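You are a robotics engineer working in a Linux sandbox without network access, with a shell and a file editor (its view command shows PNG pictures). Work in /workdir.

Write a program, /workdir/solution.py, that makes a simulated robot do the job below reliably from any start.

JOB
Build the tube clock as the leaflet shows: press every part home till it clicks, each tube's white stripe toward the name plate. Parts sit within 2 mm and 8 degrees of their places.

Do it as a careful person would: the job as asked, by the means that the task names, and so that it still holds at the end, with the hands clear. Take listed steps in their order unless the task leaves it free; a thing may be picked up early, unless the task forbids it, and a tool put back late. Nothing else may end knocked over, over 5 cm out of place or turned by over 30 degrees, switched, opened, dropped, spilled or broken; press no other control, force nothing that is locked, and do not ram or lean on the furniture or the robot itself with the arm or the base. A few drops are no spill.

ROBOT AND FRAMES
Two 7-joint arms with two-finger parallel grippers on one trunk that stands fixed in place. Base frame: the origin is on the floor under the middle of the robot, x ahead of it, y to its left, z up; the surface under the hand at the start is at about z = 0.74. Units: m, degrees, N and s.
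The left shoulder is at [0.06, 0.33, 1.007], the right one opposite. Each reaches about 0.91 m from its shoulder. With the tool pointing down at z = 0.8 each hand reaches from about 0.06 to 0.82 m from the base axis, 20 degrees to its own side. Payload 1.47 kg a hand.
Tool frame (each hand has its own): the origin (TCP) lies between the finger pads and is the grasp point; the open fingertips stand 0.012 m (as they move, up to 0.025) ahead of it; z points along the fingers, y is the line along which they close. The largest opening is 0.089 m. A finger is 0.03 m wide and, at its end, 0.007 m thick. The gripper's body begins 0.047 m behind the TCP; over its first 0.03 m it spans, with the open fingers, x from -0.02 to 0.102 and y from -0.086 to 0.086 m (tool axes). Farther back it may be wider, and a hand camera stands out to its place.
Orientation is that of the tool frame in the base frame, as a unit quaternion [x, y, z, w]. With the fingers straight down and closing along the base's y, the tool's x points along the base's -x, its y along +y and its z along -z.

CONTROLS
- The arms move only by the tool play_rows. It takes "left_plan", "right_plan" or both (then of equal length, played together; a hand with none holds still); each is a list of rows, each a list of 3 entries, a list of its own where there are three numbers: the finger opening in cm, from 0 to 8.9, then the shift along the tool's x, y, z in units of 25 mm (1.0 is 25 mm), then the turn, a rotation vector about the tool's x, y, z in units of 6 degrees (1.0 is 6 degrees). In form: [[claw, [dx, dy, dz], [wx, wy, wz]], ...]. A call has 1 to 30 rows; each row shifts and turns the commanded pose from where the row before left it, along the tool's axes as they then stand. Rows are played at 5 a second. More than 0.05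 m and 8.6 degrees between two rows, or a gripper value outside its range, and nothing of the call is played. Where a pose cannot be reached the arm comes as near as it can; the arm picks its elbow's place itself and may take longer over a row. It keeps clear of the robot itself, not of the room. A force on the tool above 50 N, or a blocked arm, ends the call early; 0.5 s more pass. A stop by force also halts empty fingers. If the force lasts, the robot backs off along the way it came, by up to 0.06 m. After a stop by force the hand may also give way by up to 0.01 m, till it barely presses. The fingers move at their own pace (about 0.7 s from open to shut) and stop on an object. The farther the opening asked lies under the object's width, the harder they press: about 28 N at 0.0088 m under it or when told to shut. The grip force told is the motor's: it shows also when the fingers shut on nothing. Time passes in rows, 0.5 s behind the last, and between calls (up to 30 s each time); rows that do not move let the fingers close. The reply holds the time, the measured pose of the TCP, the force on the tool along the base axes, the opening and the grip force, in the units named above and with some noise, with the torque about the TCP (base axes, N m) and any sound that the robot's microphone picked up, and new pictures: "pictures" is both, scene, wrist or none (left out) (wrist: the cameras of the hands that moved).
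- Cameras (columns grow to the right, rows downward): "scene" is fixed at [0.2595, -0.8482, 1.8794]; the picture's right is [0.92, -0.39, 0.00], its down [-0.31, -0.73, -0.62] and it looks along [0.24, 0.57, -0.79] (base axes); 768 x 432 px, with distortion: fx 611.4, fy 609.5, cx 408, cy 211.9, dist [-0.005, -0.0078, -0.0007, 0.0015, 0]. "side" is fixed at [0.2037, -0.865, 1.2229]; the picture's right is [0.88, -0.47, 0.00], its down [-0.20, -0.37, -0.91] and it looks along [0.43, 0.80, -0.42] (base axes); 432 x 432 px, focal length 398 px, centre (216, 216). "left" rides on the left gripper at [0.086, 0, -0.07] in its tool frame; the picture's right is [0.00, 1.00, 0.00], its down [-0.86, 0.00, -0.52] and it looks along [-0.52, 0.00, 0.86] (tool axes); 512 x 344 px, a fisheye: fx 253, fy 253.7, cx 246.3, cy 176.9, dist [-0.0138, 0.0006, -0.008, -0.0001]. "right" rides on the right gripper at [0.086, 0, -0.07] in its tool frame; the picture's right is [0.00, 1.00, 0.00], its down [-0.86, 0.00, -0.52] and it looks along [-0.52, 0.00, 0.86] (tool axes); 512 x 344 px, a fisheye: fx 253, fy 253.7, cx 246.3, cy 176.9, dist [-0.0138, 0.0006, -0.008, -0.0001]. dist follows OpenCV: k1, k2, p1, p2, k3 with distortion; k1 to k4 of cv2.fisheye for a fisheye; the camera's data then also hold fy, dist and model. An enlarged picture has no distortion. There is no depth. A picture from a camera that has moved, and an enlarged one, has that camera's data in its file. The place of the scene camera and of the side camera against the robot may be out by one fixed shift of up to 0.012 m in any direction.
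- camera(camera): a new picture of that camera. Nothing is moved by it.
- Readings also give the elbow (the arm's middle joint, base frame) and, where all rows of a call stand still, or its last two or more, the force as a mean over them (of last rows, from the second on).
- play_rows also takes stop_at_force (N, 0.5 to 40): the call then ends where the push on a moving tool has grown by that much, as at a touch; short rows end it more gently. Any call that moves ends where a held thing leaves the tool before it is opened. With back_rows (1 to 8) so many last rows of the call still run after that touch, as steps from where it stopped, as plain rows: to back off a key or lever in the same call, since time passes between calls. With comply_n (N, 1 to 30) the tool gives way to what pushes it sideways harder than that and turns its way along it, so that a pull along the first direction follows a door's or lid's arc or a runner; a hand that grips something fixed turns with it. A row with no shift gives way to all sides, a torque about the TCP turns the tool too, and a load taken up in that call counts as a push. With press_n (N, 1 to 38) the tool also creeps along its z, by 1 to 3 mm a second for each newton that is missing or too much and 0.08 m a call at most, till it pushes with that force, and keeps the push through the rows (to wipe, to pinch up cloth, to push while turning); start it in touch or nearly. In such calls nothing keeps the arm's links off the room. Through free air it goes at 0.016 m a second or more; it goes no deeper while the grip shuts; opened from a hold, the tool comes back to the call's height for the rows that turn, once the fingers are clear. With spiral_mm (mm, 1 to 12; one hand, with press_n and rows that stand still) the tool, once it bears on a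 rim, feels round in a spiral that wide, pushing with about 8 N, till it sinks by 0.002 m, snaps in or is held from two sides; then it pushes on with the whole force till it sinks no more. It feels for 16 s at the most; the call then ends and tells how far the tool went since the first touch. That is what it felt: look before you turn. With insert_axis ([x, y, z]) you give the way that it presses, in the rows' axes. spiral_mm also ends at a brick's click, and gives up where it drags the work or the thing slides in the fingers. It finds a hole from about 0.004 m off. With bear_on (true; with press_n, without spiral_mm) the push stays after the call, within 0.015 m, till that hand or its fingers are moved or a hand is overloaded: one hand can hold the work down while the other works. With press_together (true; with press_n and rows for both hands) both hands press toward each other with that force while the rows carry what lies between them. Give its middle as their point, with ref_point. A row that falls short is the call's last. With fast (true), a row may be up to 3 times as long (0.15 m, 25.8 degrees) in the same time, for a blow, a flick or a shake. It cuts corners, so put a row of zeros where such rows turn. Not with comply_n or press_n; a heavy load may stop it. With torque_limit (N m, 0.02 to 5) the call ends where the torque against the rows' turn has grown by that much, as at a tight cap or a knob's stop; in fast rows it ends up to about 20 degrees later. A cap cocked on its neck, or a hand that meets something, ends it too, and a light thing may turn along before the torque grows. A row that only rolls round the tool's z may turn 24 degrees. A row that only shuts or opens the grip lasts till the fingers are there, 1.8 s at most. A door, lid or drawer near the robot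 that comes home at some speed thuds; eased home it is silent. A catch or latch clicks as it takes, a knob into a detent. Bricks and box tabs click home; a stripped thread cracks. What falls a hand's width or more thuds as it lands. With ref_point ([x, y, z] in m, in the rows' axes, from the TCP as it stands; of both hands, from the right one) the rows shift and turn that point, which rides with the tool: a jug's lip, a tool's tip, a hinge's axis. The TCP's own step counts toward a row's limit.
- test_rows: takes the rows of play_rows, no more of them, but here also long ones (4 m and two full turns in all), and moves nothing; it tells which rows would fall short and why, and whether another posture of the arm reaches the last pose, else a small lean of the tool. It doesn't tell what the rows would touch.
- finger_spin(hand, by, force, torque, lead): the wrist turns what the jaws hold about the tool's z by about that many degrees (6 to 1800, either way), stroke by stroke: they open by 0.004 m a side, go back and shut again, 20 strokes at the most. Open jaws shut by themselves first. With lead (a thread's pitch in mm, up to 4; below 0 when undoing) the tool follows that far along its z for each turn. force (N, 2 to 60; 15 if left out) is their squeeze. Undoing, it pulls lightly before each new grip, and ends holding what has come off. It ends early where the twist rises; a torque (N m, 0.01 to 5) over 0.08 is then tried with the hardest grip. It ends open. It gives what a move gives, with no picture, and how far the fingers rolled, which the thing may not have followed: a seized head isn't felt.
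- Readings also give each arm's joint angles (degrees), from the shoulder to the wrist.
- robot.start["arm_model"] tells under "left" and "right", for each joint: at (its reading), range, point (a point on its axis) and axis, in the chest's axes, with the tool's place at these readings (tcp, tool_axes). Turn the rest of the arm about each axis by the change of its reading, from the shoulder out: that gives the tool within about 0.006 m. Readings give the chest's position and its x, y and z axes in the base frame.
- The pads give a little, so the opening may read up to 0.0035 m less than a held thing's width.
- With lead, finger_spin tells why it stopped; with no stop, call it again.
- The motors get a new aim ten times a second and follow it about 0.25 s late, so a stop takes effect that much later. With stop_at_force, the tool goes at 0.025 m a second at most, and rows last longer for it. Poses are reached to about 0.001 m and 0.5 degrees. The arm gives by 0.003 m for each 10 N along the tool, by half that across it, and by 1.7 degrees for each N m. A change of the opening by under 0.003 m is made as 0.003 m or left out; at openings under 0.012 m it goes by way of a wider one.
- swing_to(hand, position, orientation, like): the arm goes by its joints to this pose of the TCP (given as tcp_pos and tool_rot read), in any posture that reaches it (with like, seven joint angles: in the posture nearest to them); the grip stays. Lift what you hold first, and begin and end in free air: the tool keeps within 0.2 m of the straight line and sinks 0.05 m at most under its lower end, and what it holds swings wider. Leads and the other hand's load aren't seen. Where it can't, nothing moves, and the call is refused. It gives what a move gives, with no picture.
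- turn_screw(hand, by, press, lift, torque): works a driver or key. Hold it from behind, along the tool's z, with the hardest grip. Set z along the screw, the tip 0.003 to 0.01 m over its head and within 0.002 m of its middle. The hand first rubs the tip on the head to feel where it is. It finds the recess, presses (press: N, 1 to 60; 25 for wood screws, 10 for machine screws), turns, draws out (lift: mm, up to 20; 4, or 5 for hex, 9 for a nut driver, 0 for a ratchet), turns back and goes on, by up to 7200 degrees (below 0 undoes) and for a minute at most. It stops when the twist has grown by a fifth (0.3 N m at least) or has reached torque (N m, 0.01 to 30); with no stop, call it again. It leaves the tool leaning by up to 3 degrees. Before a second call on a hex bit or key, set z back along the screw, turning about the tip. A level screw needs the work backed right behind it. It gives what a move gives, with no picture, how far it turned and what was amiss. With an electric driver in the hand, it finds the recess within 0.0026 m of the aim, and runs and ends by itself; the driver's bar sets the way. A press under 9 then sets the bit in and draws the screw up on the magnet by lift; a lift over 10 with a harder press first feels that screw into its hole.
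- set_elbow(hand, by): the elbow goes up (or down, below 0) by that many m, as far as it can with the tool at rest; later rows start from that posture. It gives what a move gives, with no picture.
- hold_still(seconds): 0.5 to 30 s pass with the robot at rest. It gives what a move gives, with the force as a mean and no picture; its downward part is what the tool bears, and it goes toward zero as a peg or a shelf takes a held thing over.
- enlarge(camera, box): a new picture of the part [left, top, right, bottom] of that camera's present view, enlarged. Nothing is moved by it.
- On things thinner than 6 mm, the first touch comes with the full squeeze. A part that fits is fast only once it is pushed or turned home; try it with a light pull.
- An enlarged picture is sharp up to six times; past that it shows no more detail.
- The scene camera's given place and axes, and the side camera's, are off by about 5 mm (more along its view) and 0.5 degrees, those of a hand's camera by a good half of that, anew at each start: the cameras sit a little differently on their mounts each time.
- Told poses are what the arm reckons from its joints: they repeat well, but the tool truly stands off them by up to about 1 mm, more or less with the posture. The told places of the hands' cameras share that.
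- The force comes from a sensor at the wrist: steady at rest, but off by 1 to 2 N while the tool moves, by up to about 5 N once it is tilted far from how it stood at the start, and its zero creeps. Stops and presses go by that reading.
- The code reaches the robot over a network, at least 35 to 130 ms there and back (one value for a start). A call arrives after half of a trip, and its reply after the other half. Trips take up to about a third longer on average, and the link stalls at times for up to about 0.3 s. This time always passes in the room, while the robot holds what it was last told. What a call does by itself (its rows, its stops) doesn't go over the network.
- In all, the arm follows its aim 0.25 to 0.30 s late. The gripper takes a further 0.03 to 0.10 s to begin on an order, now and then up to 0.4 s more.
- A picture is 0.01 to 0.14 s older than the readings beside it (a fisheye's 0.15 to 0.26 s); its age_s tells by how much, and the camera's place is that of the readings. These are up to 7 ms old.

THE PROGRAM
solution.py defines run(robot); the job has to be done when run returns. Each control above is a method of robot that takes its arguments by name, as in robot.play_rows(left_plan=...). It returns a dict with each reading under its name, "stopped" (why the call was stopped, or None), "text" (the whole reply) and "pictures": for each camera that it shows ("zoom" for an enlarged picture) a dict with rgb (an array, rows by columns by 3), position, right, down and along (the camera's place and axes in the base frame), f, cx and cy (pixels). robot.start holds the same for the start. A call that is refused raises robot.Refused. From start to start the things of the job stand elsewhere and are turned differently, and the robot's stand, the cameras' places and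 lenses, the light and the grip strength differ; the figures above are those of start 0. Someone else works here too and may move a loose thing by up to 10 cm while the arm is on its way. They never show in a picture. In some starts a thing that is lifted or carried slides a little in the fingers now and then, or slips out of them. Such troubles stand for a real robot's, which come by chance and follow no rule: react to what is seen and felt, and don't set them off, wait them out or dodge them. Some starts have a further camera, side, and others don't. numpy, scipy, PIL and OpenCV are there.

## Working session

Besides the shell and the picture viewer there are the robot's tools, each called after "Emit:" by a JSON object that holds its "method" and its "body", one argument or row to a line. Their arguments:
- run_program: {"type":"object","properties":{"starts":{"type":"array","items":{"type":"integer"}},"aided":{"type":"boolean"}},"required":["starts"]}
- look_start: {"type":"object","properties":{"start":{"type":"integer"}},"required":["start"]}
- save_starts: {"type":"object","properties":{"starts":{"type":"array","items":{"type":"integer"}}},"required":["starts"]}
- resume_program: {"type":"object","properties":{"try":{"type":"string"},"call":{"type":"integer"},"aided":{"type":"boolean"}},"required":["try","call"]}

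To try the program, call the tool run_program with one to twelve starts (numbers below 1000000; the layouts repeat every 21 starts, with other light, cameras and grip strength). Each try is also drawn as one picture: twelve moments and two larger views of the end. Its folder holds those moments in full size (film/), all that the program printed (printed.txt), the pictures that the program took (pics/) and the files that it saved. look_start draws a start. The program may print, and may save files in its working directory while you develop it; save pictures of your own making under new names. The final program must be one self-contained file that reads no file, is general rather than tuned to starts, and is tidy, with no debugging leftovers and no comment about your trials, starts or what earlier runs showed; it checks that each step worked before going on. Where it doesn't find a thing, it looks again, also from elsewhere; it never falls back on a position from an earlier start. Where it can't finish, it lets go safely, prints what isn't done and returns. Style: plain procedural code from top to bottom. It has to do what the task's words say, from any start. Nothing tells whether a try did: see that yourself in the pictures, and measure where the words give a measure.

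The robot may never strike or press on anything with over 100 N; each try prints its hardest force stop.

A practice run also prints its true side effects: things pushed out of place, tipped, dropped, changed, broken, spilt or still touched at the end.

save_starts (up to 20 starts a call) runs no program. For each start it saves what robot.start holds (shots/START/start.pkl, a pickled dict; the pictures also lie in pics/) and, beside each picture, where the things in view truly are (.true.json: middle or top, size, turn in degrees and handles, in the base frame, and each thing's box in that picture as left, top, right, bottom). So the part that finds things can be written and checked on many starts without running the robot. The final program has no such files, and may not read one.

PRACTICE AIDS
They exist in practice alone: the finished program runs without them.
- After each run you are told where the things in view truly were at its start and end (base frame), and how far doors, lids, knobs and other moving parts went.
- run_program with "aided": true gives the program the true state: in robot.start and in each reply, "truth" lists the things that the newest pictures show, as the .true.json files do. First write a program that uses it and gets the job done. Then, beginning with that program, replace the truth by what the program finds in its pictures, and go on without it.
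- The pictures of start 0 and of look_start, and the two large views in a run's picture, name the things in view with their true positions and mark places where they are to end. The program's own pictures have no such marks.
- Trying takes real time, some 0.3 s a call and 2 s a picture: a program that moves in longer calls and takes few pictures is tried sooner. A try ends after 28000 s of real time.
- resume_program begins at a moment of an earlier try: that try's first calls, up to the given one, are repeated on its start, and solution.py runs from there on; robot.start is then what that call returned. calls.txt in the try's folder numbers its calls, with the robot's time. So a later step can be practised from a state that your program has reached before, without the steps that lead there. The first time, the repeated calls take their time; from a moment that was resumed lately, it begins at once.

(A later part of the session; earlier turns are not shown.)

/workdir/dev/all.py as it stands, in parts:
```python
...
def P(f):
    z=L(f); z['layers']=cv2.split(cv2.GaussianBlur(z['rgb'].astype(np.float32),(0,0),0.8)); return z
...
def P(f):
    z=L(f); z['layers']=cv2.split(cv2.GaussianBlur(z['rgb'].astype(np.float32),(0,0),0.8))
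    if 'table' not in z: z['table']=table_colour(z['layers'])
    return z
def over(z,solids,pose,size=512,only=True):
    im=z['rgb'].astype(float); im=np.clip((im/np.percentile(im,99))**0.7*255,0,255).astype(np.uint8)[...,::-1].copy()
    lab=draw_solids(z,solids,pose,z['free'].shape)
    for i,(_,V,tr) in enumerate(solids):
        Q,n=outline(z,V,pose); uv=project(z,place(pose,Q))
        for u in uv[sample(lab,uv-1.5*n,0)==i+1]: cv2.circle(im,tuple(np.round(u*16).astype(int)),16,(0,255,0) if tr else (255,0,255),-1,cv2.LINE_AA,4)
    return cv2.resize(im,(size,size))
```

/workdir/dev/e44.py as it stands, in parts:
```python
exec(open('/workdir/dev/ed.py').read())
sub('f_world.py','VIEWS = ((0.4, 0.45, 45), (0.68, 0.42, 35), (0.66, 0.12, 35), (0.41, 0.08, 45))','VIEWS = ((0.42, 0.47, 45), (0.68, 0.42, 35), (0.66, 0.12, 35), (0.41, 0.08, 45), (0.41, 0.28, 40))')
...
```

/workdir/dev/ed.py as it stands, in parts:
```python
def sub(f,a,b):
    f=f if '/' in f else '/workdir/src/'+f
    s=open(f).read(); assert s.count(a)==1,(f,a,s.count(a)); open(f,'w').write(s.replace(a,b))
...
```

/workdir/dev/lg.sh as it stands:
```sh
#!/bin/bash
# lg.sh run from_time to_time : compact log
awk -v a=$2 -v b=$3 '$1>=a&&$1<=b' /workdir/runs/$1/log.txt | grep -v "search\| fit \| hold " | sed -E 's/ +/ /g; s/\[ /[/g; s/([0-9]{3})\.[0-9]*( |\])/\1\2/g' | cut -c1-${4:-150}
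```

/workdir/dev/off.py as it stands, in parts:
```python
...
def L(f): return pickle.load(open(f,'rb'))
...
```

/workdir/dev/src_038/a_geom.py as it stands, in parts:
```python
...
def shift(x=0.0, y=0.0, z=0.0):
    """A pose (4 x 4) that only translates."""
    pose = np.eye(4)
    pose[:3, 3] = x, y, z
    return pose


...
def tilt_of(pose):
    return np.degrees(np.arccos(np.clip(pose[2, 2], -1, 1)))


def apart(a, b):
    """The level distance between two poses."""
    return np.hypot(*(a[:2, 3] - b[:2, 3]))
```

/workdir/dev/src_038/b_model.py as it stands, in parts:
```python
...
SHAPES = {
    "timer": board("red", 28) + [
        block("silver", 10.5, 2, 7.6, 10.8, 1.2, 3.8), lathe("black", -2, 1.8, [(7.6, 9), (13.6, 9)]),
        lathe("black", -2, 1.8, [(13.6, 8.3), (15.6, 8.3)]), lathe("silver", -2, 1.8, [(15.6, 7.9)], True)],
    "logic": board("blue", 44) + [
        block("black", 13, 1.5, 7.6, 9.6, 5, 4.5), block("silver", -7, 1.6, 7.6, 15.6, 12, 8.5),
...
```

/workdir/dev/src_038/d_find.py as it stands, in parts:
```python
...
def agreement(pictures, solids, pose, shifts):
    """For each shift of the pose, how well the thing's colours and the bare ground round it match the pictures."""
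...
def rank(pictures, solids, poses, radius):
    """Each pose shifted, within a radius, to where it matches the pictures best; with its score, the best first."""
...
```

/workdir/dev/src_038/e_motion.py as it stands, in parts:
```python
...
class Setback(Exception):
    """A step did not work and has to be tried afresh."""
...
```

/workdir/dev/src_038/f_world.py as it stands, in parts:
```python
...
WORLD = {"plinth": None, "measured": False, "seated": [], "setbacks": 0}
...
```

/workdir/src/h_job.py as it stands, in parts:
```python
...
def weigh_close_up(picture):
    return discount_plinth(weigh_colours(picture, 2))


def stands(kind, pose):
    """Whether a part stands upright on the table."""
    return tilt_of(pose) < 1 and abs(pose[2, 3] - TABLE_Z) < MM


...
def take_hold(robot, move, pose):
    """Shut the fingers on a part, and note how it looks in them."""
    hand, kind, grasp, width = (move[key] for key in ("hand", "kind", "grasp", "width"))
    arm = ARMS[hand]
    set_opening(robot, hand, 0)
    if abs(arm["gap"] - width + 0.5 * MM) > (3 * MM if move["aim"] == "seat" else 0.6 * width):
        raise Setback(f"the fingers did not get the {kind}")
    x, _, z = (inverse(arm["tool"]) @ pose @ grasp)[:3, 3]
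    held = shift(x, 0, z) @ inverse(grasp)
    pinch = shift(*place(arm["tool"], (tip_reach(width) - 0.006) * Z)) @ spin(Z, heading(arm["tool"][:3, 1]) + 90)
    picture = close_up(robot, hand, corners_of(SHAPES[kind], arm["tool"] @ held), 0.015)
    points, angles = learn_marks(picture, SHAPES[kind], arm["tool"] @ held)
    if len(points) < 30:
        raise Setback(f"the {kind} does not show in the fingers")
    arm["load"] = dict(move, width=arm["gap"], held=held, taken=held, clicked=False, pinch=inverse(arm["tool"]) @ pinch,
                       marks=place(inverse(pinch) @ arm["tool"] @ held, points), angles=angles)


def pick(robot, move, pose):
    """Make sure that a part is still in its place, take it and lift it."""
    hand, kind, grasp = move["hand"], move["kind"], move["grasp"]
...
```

View /workdir/v/a.png

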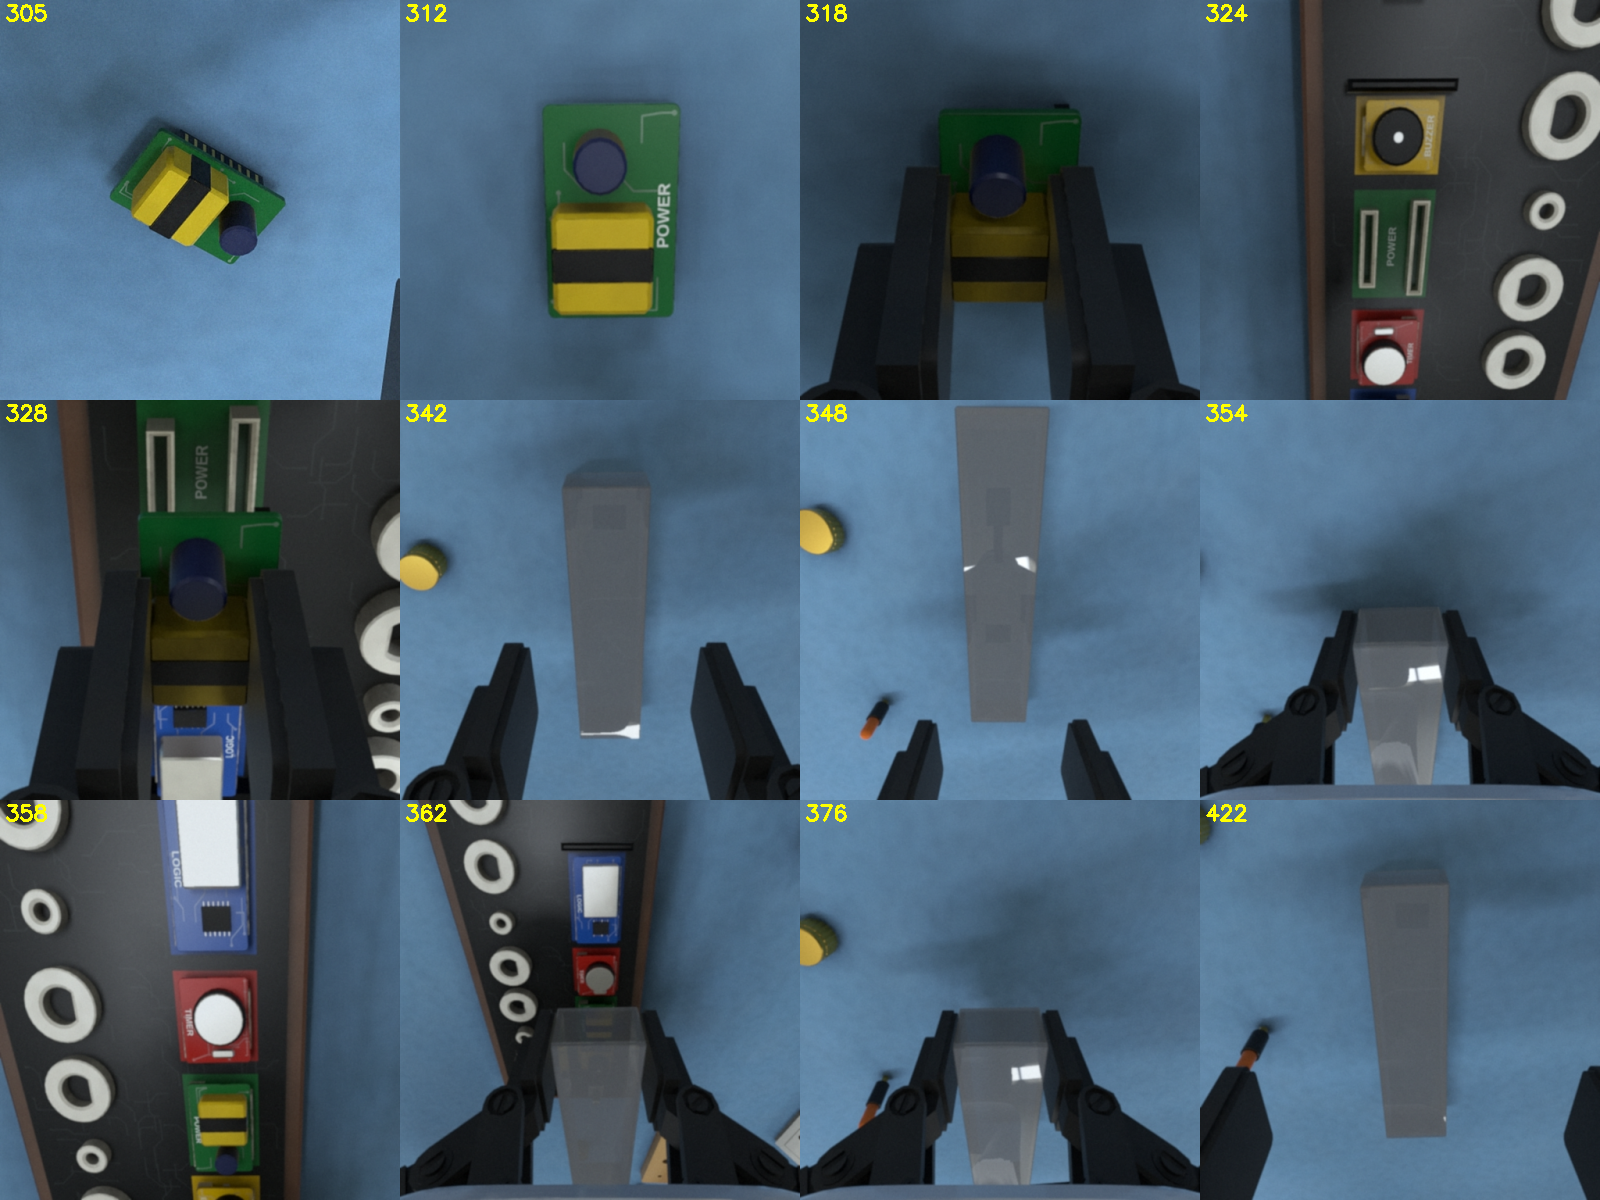

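```bash
cd /workdir; cat > solution.py <<'E'
def run(robot):
    r = robot.camera(camera="scene")
    for t in r.get("truth", []):
        if "hood" in t["name"]:
            print(t["centre"], t["yaw"], t["tilt"])
    print(r.get("right_tcp_pos"), robot.start.get("right_tcp_pos"), robot.start.get("right_tool_rot"))
    r = robot.camera(camera="right")
    for t in r.get("truth", []):
        if "hood" in t["name"]:
            print(t["centre"], t["yaw"], t["tilt"])
E
cat runs/038_start138/pics/348_zoom.json; echo; cat runs/038_start138/pics/354_zoom.json; echo;  cat runs/038_start138/pics/342_zoom.json
```

```text
{"position": [0.5532, -0.4189, 0.9295], "right": [-0.1619, -0.9868, 0.0024], "down": [-0.8446, 0.1398, 0.5168], "along": [-0.5103, 0.0817, -0.856], "f": 357.7, "cx": 251.4, "cy": 363.3, "age_s": 0.228}
{"position": [0.5928, -0.4253, 0.8409], "right": [-0.1618, -0.9868, 0.0039], "down": [-0.845, 0.1407, 0.5159], "along": [-0.5097, 0.0802, -0.8566], "f": 310.0, "cx": 249.3, "cy": 232.3, "age_s": 0.205}
{"position": [0.6377, -0.4368, 0.9407], "right": [-0.1809, -0.9835, 0.0017], "down": [-0.8426, 0.1559, 0.5155], "along": [-0.5073, 0.0918, -0.8569], "f": 493.0, "cx": 264.6, "cy": 248.8, "age_s": 0.212}
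```

Emit:
{"method": "resume_program", "body": {
  "try": "038_start138",
  "call": 316,
  "aided": true
}}

```text
start 138: the program ran to its end; ended at 552 s after 2 calls; force stops 0; side effects: clock hood is still touched; picture: runs/040_start138/film.png
truly, at the start (base frame, m): clock plinth middle [0.53, -0.056, 0.76], turned -85.0 degrees; logic module middle [0.739, -0.067, 0.748], turned -45.0 degrees; timer module middle [0.585, 0.328, 0.748], turned -174.0 degrees; power module middle [0.418, 0.126, 0.75], turned -154.0 degrees; buzzer module middle [0.558, 0.279, 0.749], turned 160.0 degrees; smoked hood middle [0.506, -0.411, 0.753], turned 170.0 degrees; brass knob middle [0.56, -0.316, 0.748], turned -178.0 degrees; brass knob middle [0.732, 0.116, 0.748], turned 116.0 degrees; dot lamp middle [0.553, 0.423, 0.762], turned 133.0 degrees; dot lamp middle [0.439, -0.306, 0.762], turned 44.0 degrees; glow tube middle [0.862, 0.34, 0.771], turned -134.0 degrees; glow tube middle [0.509, 0.163, 0.771], turned 77.0 degrees; glow tube middle [0.827, 0.199, 0.771], turned 118.0 degrees; glow tube middle [0.749, -0.393, 0.771], turned -29.0 degrees; glow tube middle [0.674, 0.042, 0.771], turned 75.0 degrees; glow tube middle [0.659, -0.436, 0.771], turned 123.0 degrees
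truly, at the end (base frame, m): clock plinth middle [0.53, -0.056, 0.76], turned -85.0 degrees; logic module middle [0.551, 0.0, 0.772], turned -84.0 degrees; timer module middle [0.555, -0.044, 0.772], turned -84.0 degrees; power module middle [0.558, -0.084, 0.773], turned -84.0 degrees; buzzer module middle [0.562, -0.12, 0.772], turned -85.0 degrees; smoked hood middle [0.434, -0.401, 0.753], turned 172.0 degrees; brass knob middle [0.56, -0.316, 0.748], turned -178.0 degrees; brass knob middle [0.732, 0.116, 0.748], turned 116.0 degrees; dot lamp middle [0.553, 0.423, 0.762], turned 133.0 degrees; dot lamp middle [0.439, -0.306, 0.762], turned 44.0 degrees; glow tube middle [0.862, 0.34, 0.771], turned -134.0 degrees; glow tube middle [0.509, 0.163, 0.771], turned 77.0 degrees; glow tube middle [0.827, 0.199, 0.771], turned 118.0 degrees; glow tube middle [0.749, -0.393, 0.771], turned -29.0 degrees; glow tube middle [0.674, 0.042, 0.771], turned 75.0 degrees; glow tube middle [0.659, -0.436, 0.771], turned 123.0 degrees
[0.434, -0.401, 0.753] 172.0 0
None [0.5067, -0.4104, 0.77] [0.997, -0.082, 0.001, 0.002]
[0.434, -0.401, 0.753] 172.0 0
```

```bash
cd /workdir; cp dev/solution_038.py solution.py; cat dev/all.py | head -60; ls runs/03[4-9]_start*/*grip_hood.pkl | wc -l; ls runs/037_start121 | head -40
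```

```text
exec(open('/workdir/dev/off.py').read())
for f in ('d_find','e_motion','f_world','g_plan','h_job'): exec(open(f'/workdir/src/{f}.py').read())
import json,re
def P(f):
    z=L(f); z['layers']=cv2.split(cv2.GaussianBlur(z['rgb'].astype(np.float32),(0,0),0.8)); return z
def truth0(n):
    T=json.load(open(glob.glob(f'/workdir/shots/{n%21}/pics/*scene*.true.json')[0]))
    return T['things'] if isinstance(T,dict) else T
_T={}
def P(f):
    z=L(f); z['layers']=cv2.split(cv2.GaussianBlur(z['rgb'].astype(np.float32),(0,0),0.8))
    if 'table' not in z: z['table']=table_colour(z['layers'])
    return z
def over(z,solids,pose,size=512,only=True):
    im=z['rgb'].astype(float); im=np.clip((im/np.percentile(im,99))**0.7*255,0,255).astype(np.uint8)[...,::-1].copy()
    lab=draw_solids(z,solids,pose,z['free'].shape)
    for i,(_,V,tr) in enumerate(solids):
        Q,n=outline(z,V,pose); uv=project(z,place(pose,Q))
        for u in uv[sample(lab,uv-1.5*n,0)==i+1]: cv2.circle(im,tuple(np.round(u*16).astype(int)),16,(0,255,0) if tr else (255,0,255),-1,cv2.LINE_AA,4)
    return cv2.resize(im,(size,size))
53
001_wide.pkl
002_wide.pkl
003_wide.pkl
004_wide.pkl
005_wide.pkl
006_wide.pkl
007_wide.pkl
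008_wide.pkl
009_wide.pkl
010_wide.pkl
011_calibr_.pkl
012_calibr_.pkl
013_calibr_.pkl
014_calibr_.pkl
015_calibr_.pkl
016_calibr_.pkl
017_examin_timer.pkl
018_pick_timer.pkl
019_grip_timer.pkl
020_locate_timer.pkl
021_check__timer.pkl
022_examin_logic.pkl
023_pick_logic.pkl
024_grip_logic.pkl
025_locate_logic.pkl
026_check__logic.pkl
027_examin_buzzer.pkl
028_examin_buzzer.pkl
029_examin_buzzer.pkl
030_pick_buzzer.pkl
031_grip_buzzer.pkl
032_locate_buzzer.pkl
033_check__buzzer.pkl
034_examin_power.pkl
035_pick_power.pkl
036_grip_power.pkl
037_locate_power.pkl
038_check__power.pkl
039_examin_hood.pkl
040_pick_hood.pkl
```

```bash
cd /workdir; cat > dev/w1.py <<'E'
exec(open('/workdir/dev/all.py').read())
ims=[]
for f in sorted(glob.glob('/workdir/runs/03[4-9]_start*/*grip_hood.pkl')):
    z=P(f); WORLD['plinth']=z['plinth']; WORLD['seated']=z['seated']
    d=os.path.dirname(f); n=int(os.path.basename(f)[:3])
    nxt=sorted(glob.glob(d+'/%03d_*.pkl'%(n+1)))[0]; ld=L(nxt).get('load')
    if not ld: print(f,'no load'); continue
    pose=z['tool']@ld['taken']
    w=[weigh_close_up(z)]; out=''
    for off in 0,-0.07,-0.05,-0.03,0.03,0.05,0.07:
        p=pose@shift(off)
        al=np.linspace(-0.1,0.1,41)
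        sc=agreement(w,SHAPES['hood'],p,np.outer(al,p[:3,0]))
        s,b=rank(w,SHAPES['hood'],[p],0.06)[0]
        out+=' | %4.0f %.2f/%.2f r%3.0f'%(al[sc.argmax()]*1000+off*1000,sc[20],sc.max(),apart(b,p)*1000)
    print(f[14:26],'%3.0f'%tilt_of(pose),out)
E
python3 dev/w1.py 2>&1 | cut -c1-200; dev/lg.sh 037_start121 230 300
```

```text
Traceback (most recent call last):
  File "/workdir/dev/w1.py", line 5, in <module>
    d=os.path.dirname(f); n=int(os.path.basename(f)[:3])
      ^^
NameError: name 'os' is not defined. Did you forget to import 'os'?
 233 ident 0.02 #27 [677 241 757] yaw -176 tilt 180
 240 ident 0.13 #28 [676 119 757 ] yaw -15 tilt 180
 247 ident 1.19 #29 [399 96.4 740 ] yaw -11 tilt 0
 247 PLAN buzzer right slant 0 w16 seat grasp [0. 2. 33.93] 0.3s
 260 match 1.16 #30 [397 96.4 740 ] yaw -11 tilt 0
 269 picked gap 16.1 [-0.07 0. 0.67]
 291 PUSH buzzer r 8:5.5(1.4,0.7) 16:5.4(1.4,0.8) w16:-0.8(0.6,0.4)snap 2:-0.7(0.4,0.6)
 294 ===== power 0.03
```

```bash
cd /workdir; sed -i '1a import os' dev/w1.py; python3 dev/w1.py 2>&1 | cut -c1-200
```

```text
034_start100   0  |    0 1.45/1.45 r  0 |  -25 0.73/0.97 r 60 |  -20 0.77/1.14 r 30 |  -10 1.02/1.11 r 10 |   15 0.41/0.54 r 40 |   35 0.18/0.25 r 10 |  -30 -0.25/-0.01 r 61
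034_start103   0  |    0 1.04/1.04 r  0 |    0 0.11/0.80 r 60 |   -0 0.32/0.90 r 50 |    0 0.57/0.94 r 30 |    0 0.97/1.14 r 30 |    0 0.71/1.17 r 20 |    0 0.52/1.20 r 60
034_start103   0  |    0 1.39/1.39 r  0 |  -25 0.69/0.96 r 45 |  -20 0.91/1.15 r 22 |  -10 0.92/1.15 r 58 |   15 0.44/0.52 r 22 |   30 0.05/0.18 r 22 |   -5 -0.30/-0.15 r 67
034_start104   0  |    0 1.37/1.37 r  0 |  -30 0.76/0.99 r 36 |  -20 0.85/1.16 r 22 |  -15 1.07/1.29 r 22 |   10 0.36/0.53 r 64 |   30 0.08/0.16 r 22 |   -5 -0.33/-0.12 r 72
034_start20/   0  |    0 1.43/1.43 r  0 |  -25 0.76/1.03 r 45 |  -20 0.88/1.13 r 36 |  -15 1.06/1.30 r 14 |   -5 0.44/0.53 r 36 |  -50 0.07/0.12 r 78 |  -15 -0.24/-0.09 r 54
034_start92/   0  |    0 1.34/1.34 r  0 |   20 0.64/0.86 r 45 |  -25 0.75/0.98 r 36 |  -15 1.01/1.14 r 14 |   20 0.41/0.51 r 14 |   35 -0.02/0.06 r 22 |    5 -0.36/-0.26 r 72
034_start92/   0  |    0 1.32/1.32 r  0 |  -25 0.58/0.92 r 64 |  -25 0.73/1.09 r 22 |  -15 0.95/1.12 r 58 |   15 0.39/0.49 r 14 |   35 0.07/0.13 r 64 |   40 -0.34/-0.21 r 64
034_start93/   0  |    0 1.36/1.36 r  0 |  -15 0.69/0.98 r 40 |  -20 0.90/1.10 r 30 |  -15 0.87/1.12 r 10 |   15 0.49/0.57 r 40 |  -20 0.04/0.15 r 30 |    0 -0.34/-0.15 r 40
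034_start94/   0  |    0 1.35/1.35 r  0 |  -30 0.76/0.94 r 40 |  -20 0.80/0.95 r 32 |  -15 0.91/1.11 r 10 |  -20 0.44/0.54 r 41 |   -5 0.06/0.13 r 50 |   40 -0.33/-0.15 r 50
034_start95/   0  |    0 1.34/1.34 r  0 |  -25 0.70/1.00 r 41 |  -20 0.70/0.96 r 30 |  -15 1.01/1.21 r 10 |   15 0.39/0.50 r 32 |   25 0.04/0.18 r 32 |  -25 -0.29/-0.11 r 54
034_start96/   0  |    0 1.33/1.33 r  0 |  -35 0.68/0.91 r 41 |  -20 0.77/1.09 r 30 |  -15 0.99/1.16 r 10 |   15 0.31/0.50 r 20 |   20 0.04/0.20 r 32 |   10 -0.31/-0.15 r 40
034_start97/   0  |    0 1.45/1.45 r  0 |  -25 0.74/1.05 r 61 |  -20 0.76/1.11 r 41 |  -15 1.01/1.15 r 41 |   15 0.47/0.56 r 61 |   30 0.13/0.21 r 61 |   25 -0.24/-0.11 r 63
034_start98/   0  |    0 1.43/1.43 r  0 |  -35 0.65/0.80 r 40 |  -20 0.70/0.98 r 30 |  -20 0.99/1.16 r 10 |   10 0.35/0.49 r 40 |   30 0.04/0.12 r 20 |    0 -0.31/-0.16 r 61
034_start99/   0  |    0 1.51/1.51 r  0 |  -25 0.74/0.99 r 64 |  -25 0.77/1.03 r 64 |  -15 0.93/1.12 r 58 |   15 0.43/0.53 r 22 |   25 0.10/0.21 r 22 |   10 -0.30/-0.11 r 50
035_start105   0  |    0 1.40/1.40 r  0 |  -25 0.76/1.02 r 45 |  -20 0.77/1.03 r 36 |  -15 1.14/1.26 r  0 |   15 0.50/0.63 r 36 |   25 0.10/0.24 r 64 |   10 -0.18/0.02 r 58
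035_start106   0  |    0 1.40/1.40 r  0 |  -20 0.81/1.07 r 50 |  -20 0.83/1.06 r 28 |  -10 1.15/1.24 r 14 |    0 0.48/0.60 r 14 |   25 0.19/0.24 r 36 |  -15 -0.19/-0.10 r 78
035_start107   0  |    0 1.34/1.34 r  0 |  -30 0.73/1.00 r 41 |  -20 0.86/1.07 r 32 |  -15 1.01/1.23 r 54 |   15 0.45/0.53 r  0 |   30 0.05/0.18 r 22 |   10 -0.31/-0.15 r 41
035_start108   0  |    0 1.44/1.44 r  0 |  -30 0.66/0.93 r 45 |   40 0.72/1.08 r 67 |  -15 1.02/1.25 r 22 |    5 0.48/0.51 r 54 |    0 0.03/0.12 r 54 |  -15 -0.40/-0.27 r 63
035_start109   0  |    0 1.33/1.33 r  0 |  -35 0.62/0.86 r 51 |  -20 0.72/0.99 r 51 |  -15 1.00/1.14 r 40 |   15 0.41/0.49 r 10 |  -30 -0.07/0.06 r 41 |   -5 -0.56/-0.36 r 61
035_start110   0  |    0 1.37/1.37 r  0 |  -25 0.77/1.05 r 45 |  -30 0.79/1.04 r 32 |  -15 0.95/1.18 r 22 |   15 0.44/0.47 r 54 |   25 0.09/0.20 r 22 |  -30 -0.30/-0.13 r 72
035_start111   0  |    0 1.43/1.43 r  0 |  -30 0.73/0.98 r 58 |  -20 0.87/1.21 r 22 |  -15 1.10/1.26 r 22 |   20 0.47/0.50 r 32 |    5 0.06/0.16 r 36 |   40 -0.23/-0.09 r 32
035_start112   0  |    0 1.44/1.44 r  0 |  -10 -0.21/-0.05 r 51 |  -25 0.15/0.28 r 32 |  -15 0.51/0.53 r 22 |   15 1.01/1.25 r 51 |  -35 0.83/1.10 r 32 |   25 0.75/1.02 r 41
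035_start113   0  |    5 1.30/1.32 r  0 |  -25 0.77/1.03 r 50 |  -20 0.91/1.08 r 50 |  -10 1.03/1.23 r  0 |  -70 0.45/0.54 r 14 |   30 0.16/0.24 r 22 |  -10 -0.22/-0.09 r 85
035_start114   0  |    0 1.28/1.28 r  0 |  -25 0.73/1.02 r 50 |  -25 0.73/0.97 r 30 |  -10 1.03/1.20 r 20 |  -70 0.40/0.53 r 20 |  -50 0.07/0.20 r 40 |   25 -0.19/-0.07 r 30
035_start115   0  |    0 1.45/1.45 r  0 |  -25 0.70/0.94 r 40 |  -20 0.73/1.02 r 30 |  -15 0.95/1.17 r 20 |   15 0.40/0.54 r 40 |  -30 0.07/0.14 r 63 |  -25 -0.35/-0.17 r 60
035_start92/   0  |    0 1.28/1.28 r  0 |   15 0.66/0.96 r 64 |  -20 0.71/1.13 r 50 |  -15 0.97/1.16 r 14 |   35 0.39/0.40 r 28 |  -35 0.01/0.11 r 28 |   10 -0.35/-0.19 r 67
036_start115   0  |    0 1.47/1.47 r  0 |  -35 0.71/0.96 r 40 |  -30 0.78/1.04 r 30 |  -15 0.99/1.21 r 10 |   30 0.48/0.48 r 20 |   20 0.09/0.14 r 41 |  -30 -0.32/-0.17 r 60
036_start116   0  |    0 1.29/1.29 r  0 |  -35 0.69/0.88 r 41 |  -20 0.70/1.00 r 32 |  -15 0.96/1.17 r 61 |   10 0.49/0.60 r  0 |    0 0.05/0.21 r 51 |   35 -0.33/-0.20 r 61
036_start117   0  |   -5 1.32/1.34 r  0 |   25 -0.24/-0.02 r 41 |  -20 0.10/0.17 r 32 |   -5 0.41/0.56 r 41 |   15 1.08/1.22 r 10 |   20 0.90/1.03 r 20 |   40 0.85/0.89 r 41
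036_start118   0  |    0 1.39/1.39 r  0 |  -25 0.82/1.03 r 41 |  -20 0.89/1.11 r 32 |  -15 1.06/1.16 r 51 |   15 0.45/0.53 r 30 |   30 0.15/0.26 r 41 |  -25 -0.22/-0.09 r 41
036_start119   0  |    0 1.33/1.33 r  0 |  -25 0.68/0.89 r 40 |  -20 0.74/1.08 r 30 |  -15 0.98/1.06 r 61 |   15 0.43/0.60 r 10 |   25 0.03/0.17 r 20 |  -20 -0.37/-0.19 r 51
036_start120   0  |    0 1.46/1.46 r  0 |  -30 0.78/0.99 r 36 |  -20 0.98/1.19 r 36 |  -10 1.07/1.34 r 36 |   20 0.48/0.55 r 14 |   30 0.18/0.29 r 22 |  -15 -0.21/-0.06 r 36
036_start121   0  |    0 1.38/1.38 r  0 |  -25 0.65/0.86 r 60 |  -35 0.81/0.97 r 20 |  -15 0.98/1.10 r 10 |   10 0.47/0.59 r 20 |   30 0.04/0.14 r 30 |   10 -0.29/-0.12 r 60
036_start122   0  |    0 1.31/1.31 r  0 |  -25 0.68/0.99 r 41 |  -20 0.76/1.13 r 32 |  -15 1.01/1.13 r 20 |   15 0.45/0.52 r 32 |   30 -0.06/0.06 r 22 |   15 -0.53/-0.35 r 60
036_start123   0  |    0 1.41/1.41 r  0 |  -30 0.76/0.99 r 40 |   35 0.86/1.04 r 61 |  -15 1.01/1.22 r 10 |  -40 0.38/0.56 r 20 |  -15 0.10/0.22 r 41 |  -20 -0.31/-0.15 r 60
036_start124   0  |    0 1.07/1.07 r  0 |    0 0.15/0.84 r 60 |   -0 0.37/0.96 r 50 |    0 0.64/0.99 r 30 |    0 0.96/1.14 r 20 |    0 0.72/1.15 r 20 |    0 0.51/1.20 r 60
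036_start124   0  |    0 1.34/1.34 r  0 |  -25 0.61/0.93 r 40 |   35 0.68/1.00 r 30 |  -15 0.85/1.11 r 10 |    5 0.41/0.51 r 30 |   25 0.08/0.23 r 20 |  -25 -0.29/-0.18 r 40
036_start125   0  |    0 1.41/1.41 r  0 |  -35 0.73/0.98 r 45 |  -20 0.86/1.06 r 50 |  -15 1.03/1.20 r 22 |  -10 0.45/0.54 r 36 |   30 0.04/0.16 r 78 |   20 -0.40/-0.22 r 67
036_start126   0  |   -5 1.44/1.45 r  0 |  -25 0.74/1.05 r 45 |   35 0.79/1.03 r 50 |  -15 1.08/1.31 r 50 |   15 0.45/0.57 r 14 |   30 0.21/0.26 r 45 |   10 -0.21/-0.10 r 67
037_start121   0  |    0 1.37/1.37 r  0 |  -25 0.65/0.92 r 40 |  -20 0.78/1.02 r 30 |  -15 0.97/1.06 r 20 |  -55 0.34/0.59 r 60 |   35 0.04/0.11 r 61 |   10 -0.31/-0.12 r 60
037_start125   0  |    0 1.38/1.38 r  0 |  -25 0.71/0.98 r 36 |  -25 0.79/1.12 r 50 |  -15 0.95/1.15 r 22 |   15 0.44/0.58 r 22 |   30 0.06/0.19 r 45 |   25 -0.38/-0.23 r 36
037_start127   0  |    0 1.44/1.44 r  0 |  -30 0.84/0.94 r 50 |   35 0.82/1.07 r 85 |  -15 1.11/1.29 r 14 |    5 0.50/0.64 r 28 |   -5 0.14/0.26 r 72 |   20 -0.15/0.01 r 50
037_start128   0  |    0 1.46/1.46 r  0 |  -35 0.74/1.00 r 41 |  -20 0.78/1.09 r 32 |  -15 1.06/1.25 r  0 |   20 0.36/0.46 r 54 |   20 0.01/0.14 r 22 |  -30 -0.37/-0.24 r 67
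037_start129   0  |    0 1.49/1.49 r  0 |  -25 0.78/1.02 r 72 |   35 0.93/1.09 r 22 |  -15 1.03/1.22 r 22 |   20 0.47/0.52 r 45 |   15 0.10/0.20 r 50 |   15 -0.27/-0.09 r 54
037_start130   0  |    0 1.43/1.43 r  0 |  -30 0.74/0.97 r 40 |  -20 0.72/1.04 r 61 |  -20 1.05/1.20 r 51 |   15 0.46/0.53 r 51 |   30 0.10/0.16 r 41 |   25 -0.27/-0.11 r 50
037_start131   0  |    0 1.41/1.41 r  0 |  -25 0.85/1.04 r 45 |  -20 0.86/1.15 r 45 |  -15 0.99/1.29 r 22 |   15 0.50/0.53 r 14 |    0 0.09/0.20 r 54 |   25 -0.20/-0.05 r 58
037_start132   0  |    0 1.46/1.46 r  0 |  -40 0.72/0.96 r 45 |  -25 0.86/1.02 r 22 |  -15 1.01/1.15 r 36 |   20 0.39/0.45 r 50 |   15 0.04/0.12 r 32 |  -25 -0.39/-0.24 r 54
037_start133   0  |    0 1.45/1.45 r  0 |  -20 -0.29/-0.16 r 54 |   50 0.09/0.21 r 22 |   25 0.44/0.54 r 22 |   15 0.93/1.11 r 51 |   20 0.83/1.12 r 32 |   30 0.66/1.01 r 63
037_start134   0  |    0 1.40/1.40 r  0 |  -30 0.73/0.98 r 36 |  -20 0.76/1.06 r 50 |  -15 1.08/1.27 r 14 |   15 0.31/0.48 r 14 |   40 0.04/0.10 r 22 |   10 -0.34/-0.23 r 58
037_start135   0  |    0 1.32/1.32 r  0 |  -25 0.67/0.90 r 40 |  -20 0.84/0.95 r 10 |  -15 1.03/1.22 r 10 |   15 0.44/0.51 r 20 |   10 0.04/0.27 r 40 |  -15 -0.28/-0.14 r 40
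037_start136   0  |    0 1.43/1.43 r  0 |  -25 0.65/1.00 r 40 |  -20 0.70/1.01 r 40 |  -20 0.99/1.12 r 60 |   15 0.41/0.51 r 41 |   15 0.04/0.24 r 50 |   15 -0.22/-0.12 r 60
039_start138   0  |    0 1.36/1.36 r  0 |  -35 -0.34/-0.20 r 41 |    5 0.07/0.24 r 51 |  -15 0.44/0.55 r 10 |   15 1.06/1.18 r  0 |   25 0.67/0.98 r 32 |    0 0.64/0.90 r 41
039_start147   0  |    0 1.49/1.49 r  0 |  -25 0.77/1.05 r 45 |   35 0.86/1.03 r 50 |  -15 1.10/1.32 r 22 |   15 0.51/0.61 r 14 |  -10 0.08/0.26 r 72 |  -25 -0.27/-0.09 r 67
```

```bash
cd /workdir; cat > dev/w1.py <<'E'
exec(open('/workdir/dev/all.py').read())
import os
res={}
for f in sorted(glob.glob('/workdir/runs/03[0-9]_start*/*grip_hood.pkl')):
    z=P(f); WORLD['plinth']=z['plinth']; WORLD['seated']=z['seated']
    d=os.path.dirname(f); n=int(os.path.basename(f)[:3])
    nxt=sorted(glob.glob(d+'/%03d_*.pkl'%(n+1)))
    ld=L(nxt[0]).get('load') if nxt else None
    if not ld: continue
    pose=z['tool']@ld['taken']
    if tilt_of(pose)>2 or pose[2,3]>0.745: continue
    w=[weigh_close_up(z)]
    for off in 0,-0.09,-0.07,-0.05,-0.03,-0.02,0.02,0.03,0.05,0.07,0.09:
        p=pose@shift(off)
        sc=[rank(w,SHAPES['hood'],[p@shift(a)],0.002)[0][0] for a in (0,-.04,.04,-.08,.08)]
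        res.setdefault(off,[]).append((round(sc[0]-max(sc[1:]),2),f[14:26]))
for k,v in res.items(): v.sort(); print(k,len(v),v[:3],v[-3:])
E
python3 dev/w1.py 2>&1 | cut -c1-200
```

```text
0 82 [(np.float64(0.19), '034_start103'), (np.float64(0.21), '030_start61/'), (np.float64(0.21), '032_start72/')] [(np.float64(0.64), '032_start71/'), (np.float64(0.64), '035_start115'), (np.float64(0
-0.09 82 [(np.float64(-1.7), '032_start73/'), (np.float64(-1.67), '039_start138'), (np.float64(-1.58), '037_start133')] [(np.float64(-0.34), '032_start7/1'), (np.float64(-0.33), '032_start3/1'), (np.f
-0.07 82 [(np.float64(-1.58), '032_start73/'), (np.float64(-1.58), '037_start133'), (np.float64(-1.44), '035_start112')] [(np.float64(-0.2), '030_start64/'), (np.float64(-0.19), '032_start12/'), (np.f
-0.05 82 [(np.float64(-1.01), '039_start138'), (np.float64(-0.99), '036_start117'), (np.float64(-0.95), '032_start73/')] [(np.float64(-0.21), '036_start120'), (np.float64(-0.14), '032_start72/'), (np.
-0.03 82 [(np.float64(-0.85), '037_start133'), (np.float64(-0.84), '032_start73/'), (np.float64(-0.73), '035_start112')] [(np.float64(0.26), '037_start134'), (np.float64(0.27), '032_start72/'), (np.fl
-0.02 82 [(np.float64(-0.5), '039_start138'), (np.float64(-0.47), '036_start117'), (np.float64(-0.46), '032_start73/')] [(np.float64(0.5), '035_start115'), (np.float64(0.51), '034_start92/'), (np.floa
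0.02 82 [(np.float64(-0.68), '032_start7/1'), (np.float64(-0.65), '032_start72/'), (np.float64(-0.63), '035_start110')] [(np.float64(0.39), '032_start73/'), (np.float64(0.45), '037_start133'), (np.flo
0.03 82 [(np.float64(-0.98), '034_start104'), (np.float64(-0.91), '039_start147'), (np.float64(-0.89), '030_start63/')] [(np.float64(0.14), '039_start138'), (np.float64(0.15), '030_start61/'), (np.flo
0.05 82 [(np.float64(-1.19), '032_start7/1'), (np.float64(-1.18), '032_start72/'), (np.float64(-1.17), '035_start109')] [(np.float64(-0.3), '036_start117'), (np.float64(-0.28), '032_start73/'), (np.fl
0.07 82 [(np.float64(-1.76), '036_start122'), (np.float64(-1.74), '035_start108'), (np.float64(-1.73), '035_start109')] [(np.float64(-0.27), '032_start73/'), (np.float64(-0.26), '032_start73/'), (np.f
0.09 82 [(np.float64(-2.03), '035_start109'), (np.float64(-2.01), '030_start59/'), (np.float64(-1.86), '036_start122')] [(np.float64(-0.53), '032_start73/'), (np.float64(-0.5), '035_start112'), (np.fl
```

```bash
cd /workdir; cat > dev/w2.py <<'E'
exec(open('/workdir/dev/all.py').read())
import os
ims=[]
for r in ['034_start103','030_start61','032_start72','036_start124','037_start121','037_start133']:
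    f=sorted(glob.glob(f'/workdir/runs/{r}/*grip_hood.pkl'))[0]
    z=P(f); d=os.path.dirname(f); n=int(os.path.basename(f)[:3])
    ld=L(sorted(glob.glob(d+'/%03d_*.pkl'%(n+1)))[0]).get('load')
    ims.append(over(z,SHAPES['hood'],z['tool']@ld['taken'],400))
cv2.imwrite('/workdir/v/a.png',np.vstack([np.hstack(ims[:3]),np.hstack(ims[3:])]))
E
python3 dev/w2.py
```

```text
Traceback (most recent call last):
  File "/workdir/dev/w2.py", line 8, in <module>
    ims.append(over(z,SHAPES['hood'],z['tool']@ld['taken'],400))
                                               ~~^^^^^^^^^
TypeError: 'NoneType' object is not subscriptable
```

View /workdir/v/a.png

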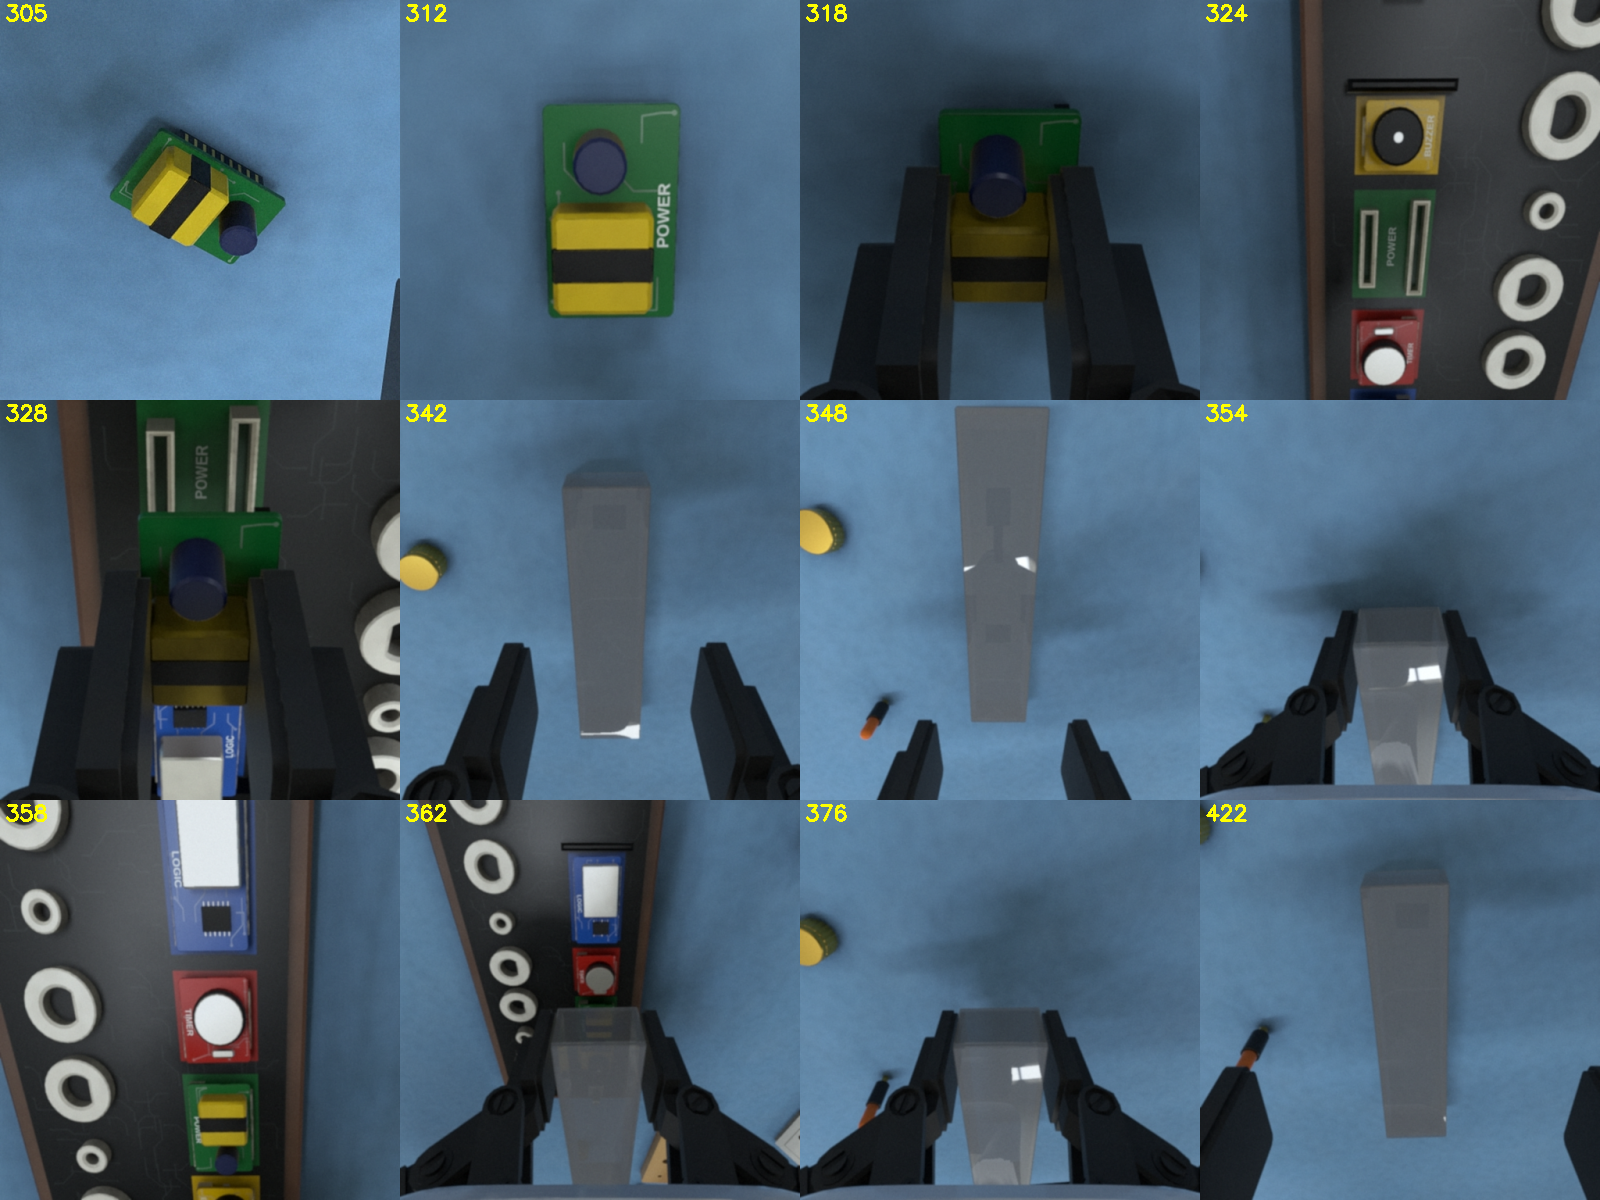

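```bash
cd /workdir; cat > dev/w2.py <<'E'
exec(open('/workdir/dev/all.py').read())
import os
ims=[]
for r in ['034_start103','030_start61','032_start72','036_start124','037_start121','037_start133']:
  for f in sorted(glob.glob(f'/workdir/runs/{r}/*grip_hood.pkl')):
    z=P(f); d=os.path.dirname(f); n=int(os.path.basename(f)[:3])
    ld=L(sorted(glob.glob(d+'/%03d_*.pkl'%(n+1)))[0]).get('load')
    if ld: ims.append(over(z,SHAPES['hood'],z['tool']@ld['taken'],400)); print(f); break
cv2.imwrite('/workdir/v/a.png',np.vstack([np.hstack(ims[:3]),np.hstack(ims[3:])]))
E
python3 dev/w2.py
```

```text
/workdir/runs/034_start103/051_grip_hood.pkl
/workdir/runs/030_start61/049_grip_hood.pkl
/workdir/runs/032_start72/142_grip_hood.pkl
/workdir/runs/036_start124/037_grip_hood.pkl
/workdir/runs/037_start121/041_grip_hood.pkl
/workdir/runs/037_start133/046_grip_hood.pkl
```

View /workdir/v/a.png

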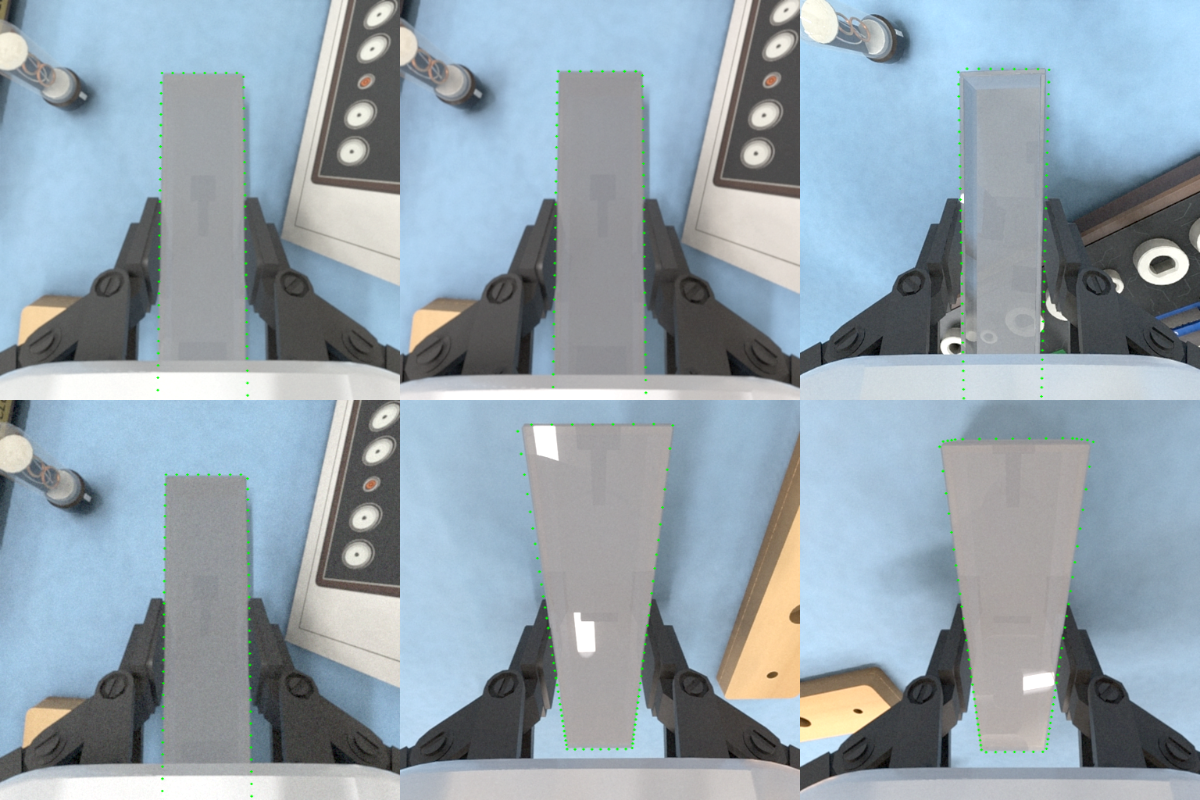

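```bash
cd /workdir; cat > dev/e45.py <<'E'
exec(open('/workdir/dev/ed.py').read())
sub('h_job', '''        raise Setback(f"the {kind} does not show in the fingers")
''', '''        raise Setback(f"the {kind} does not show in the fingers")
    # The long hood still comes between the fingers if it has been moved along its length.
    if kind == "hood" and stands(kind, pose):
        shifted = [pose @ shift(along) for along in (0, -0.04, 0.04, -0.08, 0.08)]
        if apart(rank([weigh_close_up(picture)], SHAPES[kind], shifted, 0.002)[0][1], pose) > 0.01:
            raise Setback("the hood has moved")
''')
E
cat dev/ed.py; python3 dev/e45.py; grep -n "long hood" -A5 src/h_job.py; grep -h "Setback" runs/0[23]*_start*/printed.txt | sed 's/left\|right/X/' | sort | uniq -c | sort -rn | head -50; grep -l "fell short" runs/03*/printed.txt
```

```text
def sub(f,a,b):
    f=f if '/' in f else '/workdir/src/'+f
    s=open(f).read(); assert s.count(a)==1,(f,a,s.count(a)); open(f,'w').write(s.replace(a,b))
def between(f,a,b,new):
    f=f if '/' in f else '/workdir/src/'+f
    s=open(f).read(); i=s.index(a); j=s.index(b,i) if b else len(s); open(f,'w').write(s[:i]+new+s[j:])
     71 Setback: dropped on purpose
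     14 Setback: no knob is where it was seen
     12 Setback: the hood did not click in
      8 Setback: the plinth could not be measured
      8 Setback: the knob slipped
      8 Setback: the fingers did not get the logic
      7 Setback: the fingers met something at the hood
      7 Setback: the fingers did not get the buzzer
      6 Setback: the logic slipped
      6 Setback: the logic has slid too far in the fingers to be pressed
      6 Setback: the fingers did not get the timer
      6 Setback: the fingers did not get the hood
      6 Setback: the X arm was held up: it fell short
      5 Setback: the fingers did not get the knob
      5 Setback: no lamp is where it was seen
      4 Setback: the timer slipped
      4 Setback: the power slipped
      4 Setback: the hood slipped
      4 Setback: no buzzer is where it was seen
      3 Setback: the plinth is not where it was
      3 Setback: the fingers met something at the logic
      3 Setback: the fingers did not get the power
      3 Setback: the buzzer did not come within reach
      3 Setback: no tube is where it was seen
      2 Setback: there is no way to take the timer
      2 Setback: there is no way to take the lamp
      2 Setback: the buzzer slipped
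      1 Setback: the tube slipped
      1 Setback: the tube did not come within reach
      1 Setback: the timer has slid too far in the fingers to be pressed
      1 Setback: the logic has moved
      1 Setback: the lamp did not click in
      1 Setback: the fingers did not get the lamp
      1 Setback: no power is where it was seen
      1 Setback: no logic is where it was seen
      1 Setback: a pose is out of reach
runs/030_start43/printed.txt
runs/030_start59/printed.txt
runs/032_start71/printed.txt
runs/033_start20/printed.txt
runs/038_start138/printed.txtTraceback (most recent call last):
  File "/workdir/dev/e45.py", line 2, in <module>
    sub('h_job', '''        raise Setback(f"the {kind} does not show in the fingers")
    ~~~^^^^^^^^^^^^^^^^^^^^^^^^^^^^^^^^^^^^^^^^^^^^^^^^^^^^^^^^^^^^^^^^^^^^^^^^^^^^^^
    ''', '''        raise Setback(f"the {kind} does not show in the fingers")
    ^^^^^^^^^^^^^^^^^^^^^^^^^^^^^^^^^^^^^^^^^^^^^^^^^^^^^^^^^^^^^^^^^^^^^^^^^
    ...<4 lines>...
                raise Setback("the hood has moved")
                ^^^^^^^^^^^^^^^^^^^^^^^^^^^^^^^^^^^
    ''')
    ^^^^
  File "<string>", line 3, in sub
FileNotFoundError: [Errno 2] No such file or directory: '/workdir/src/h_job'
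```

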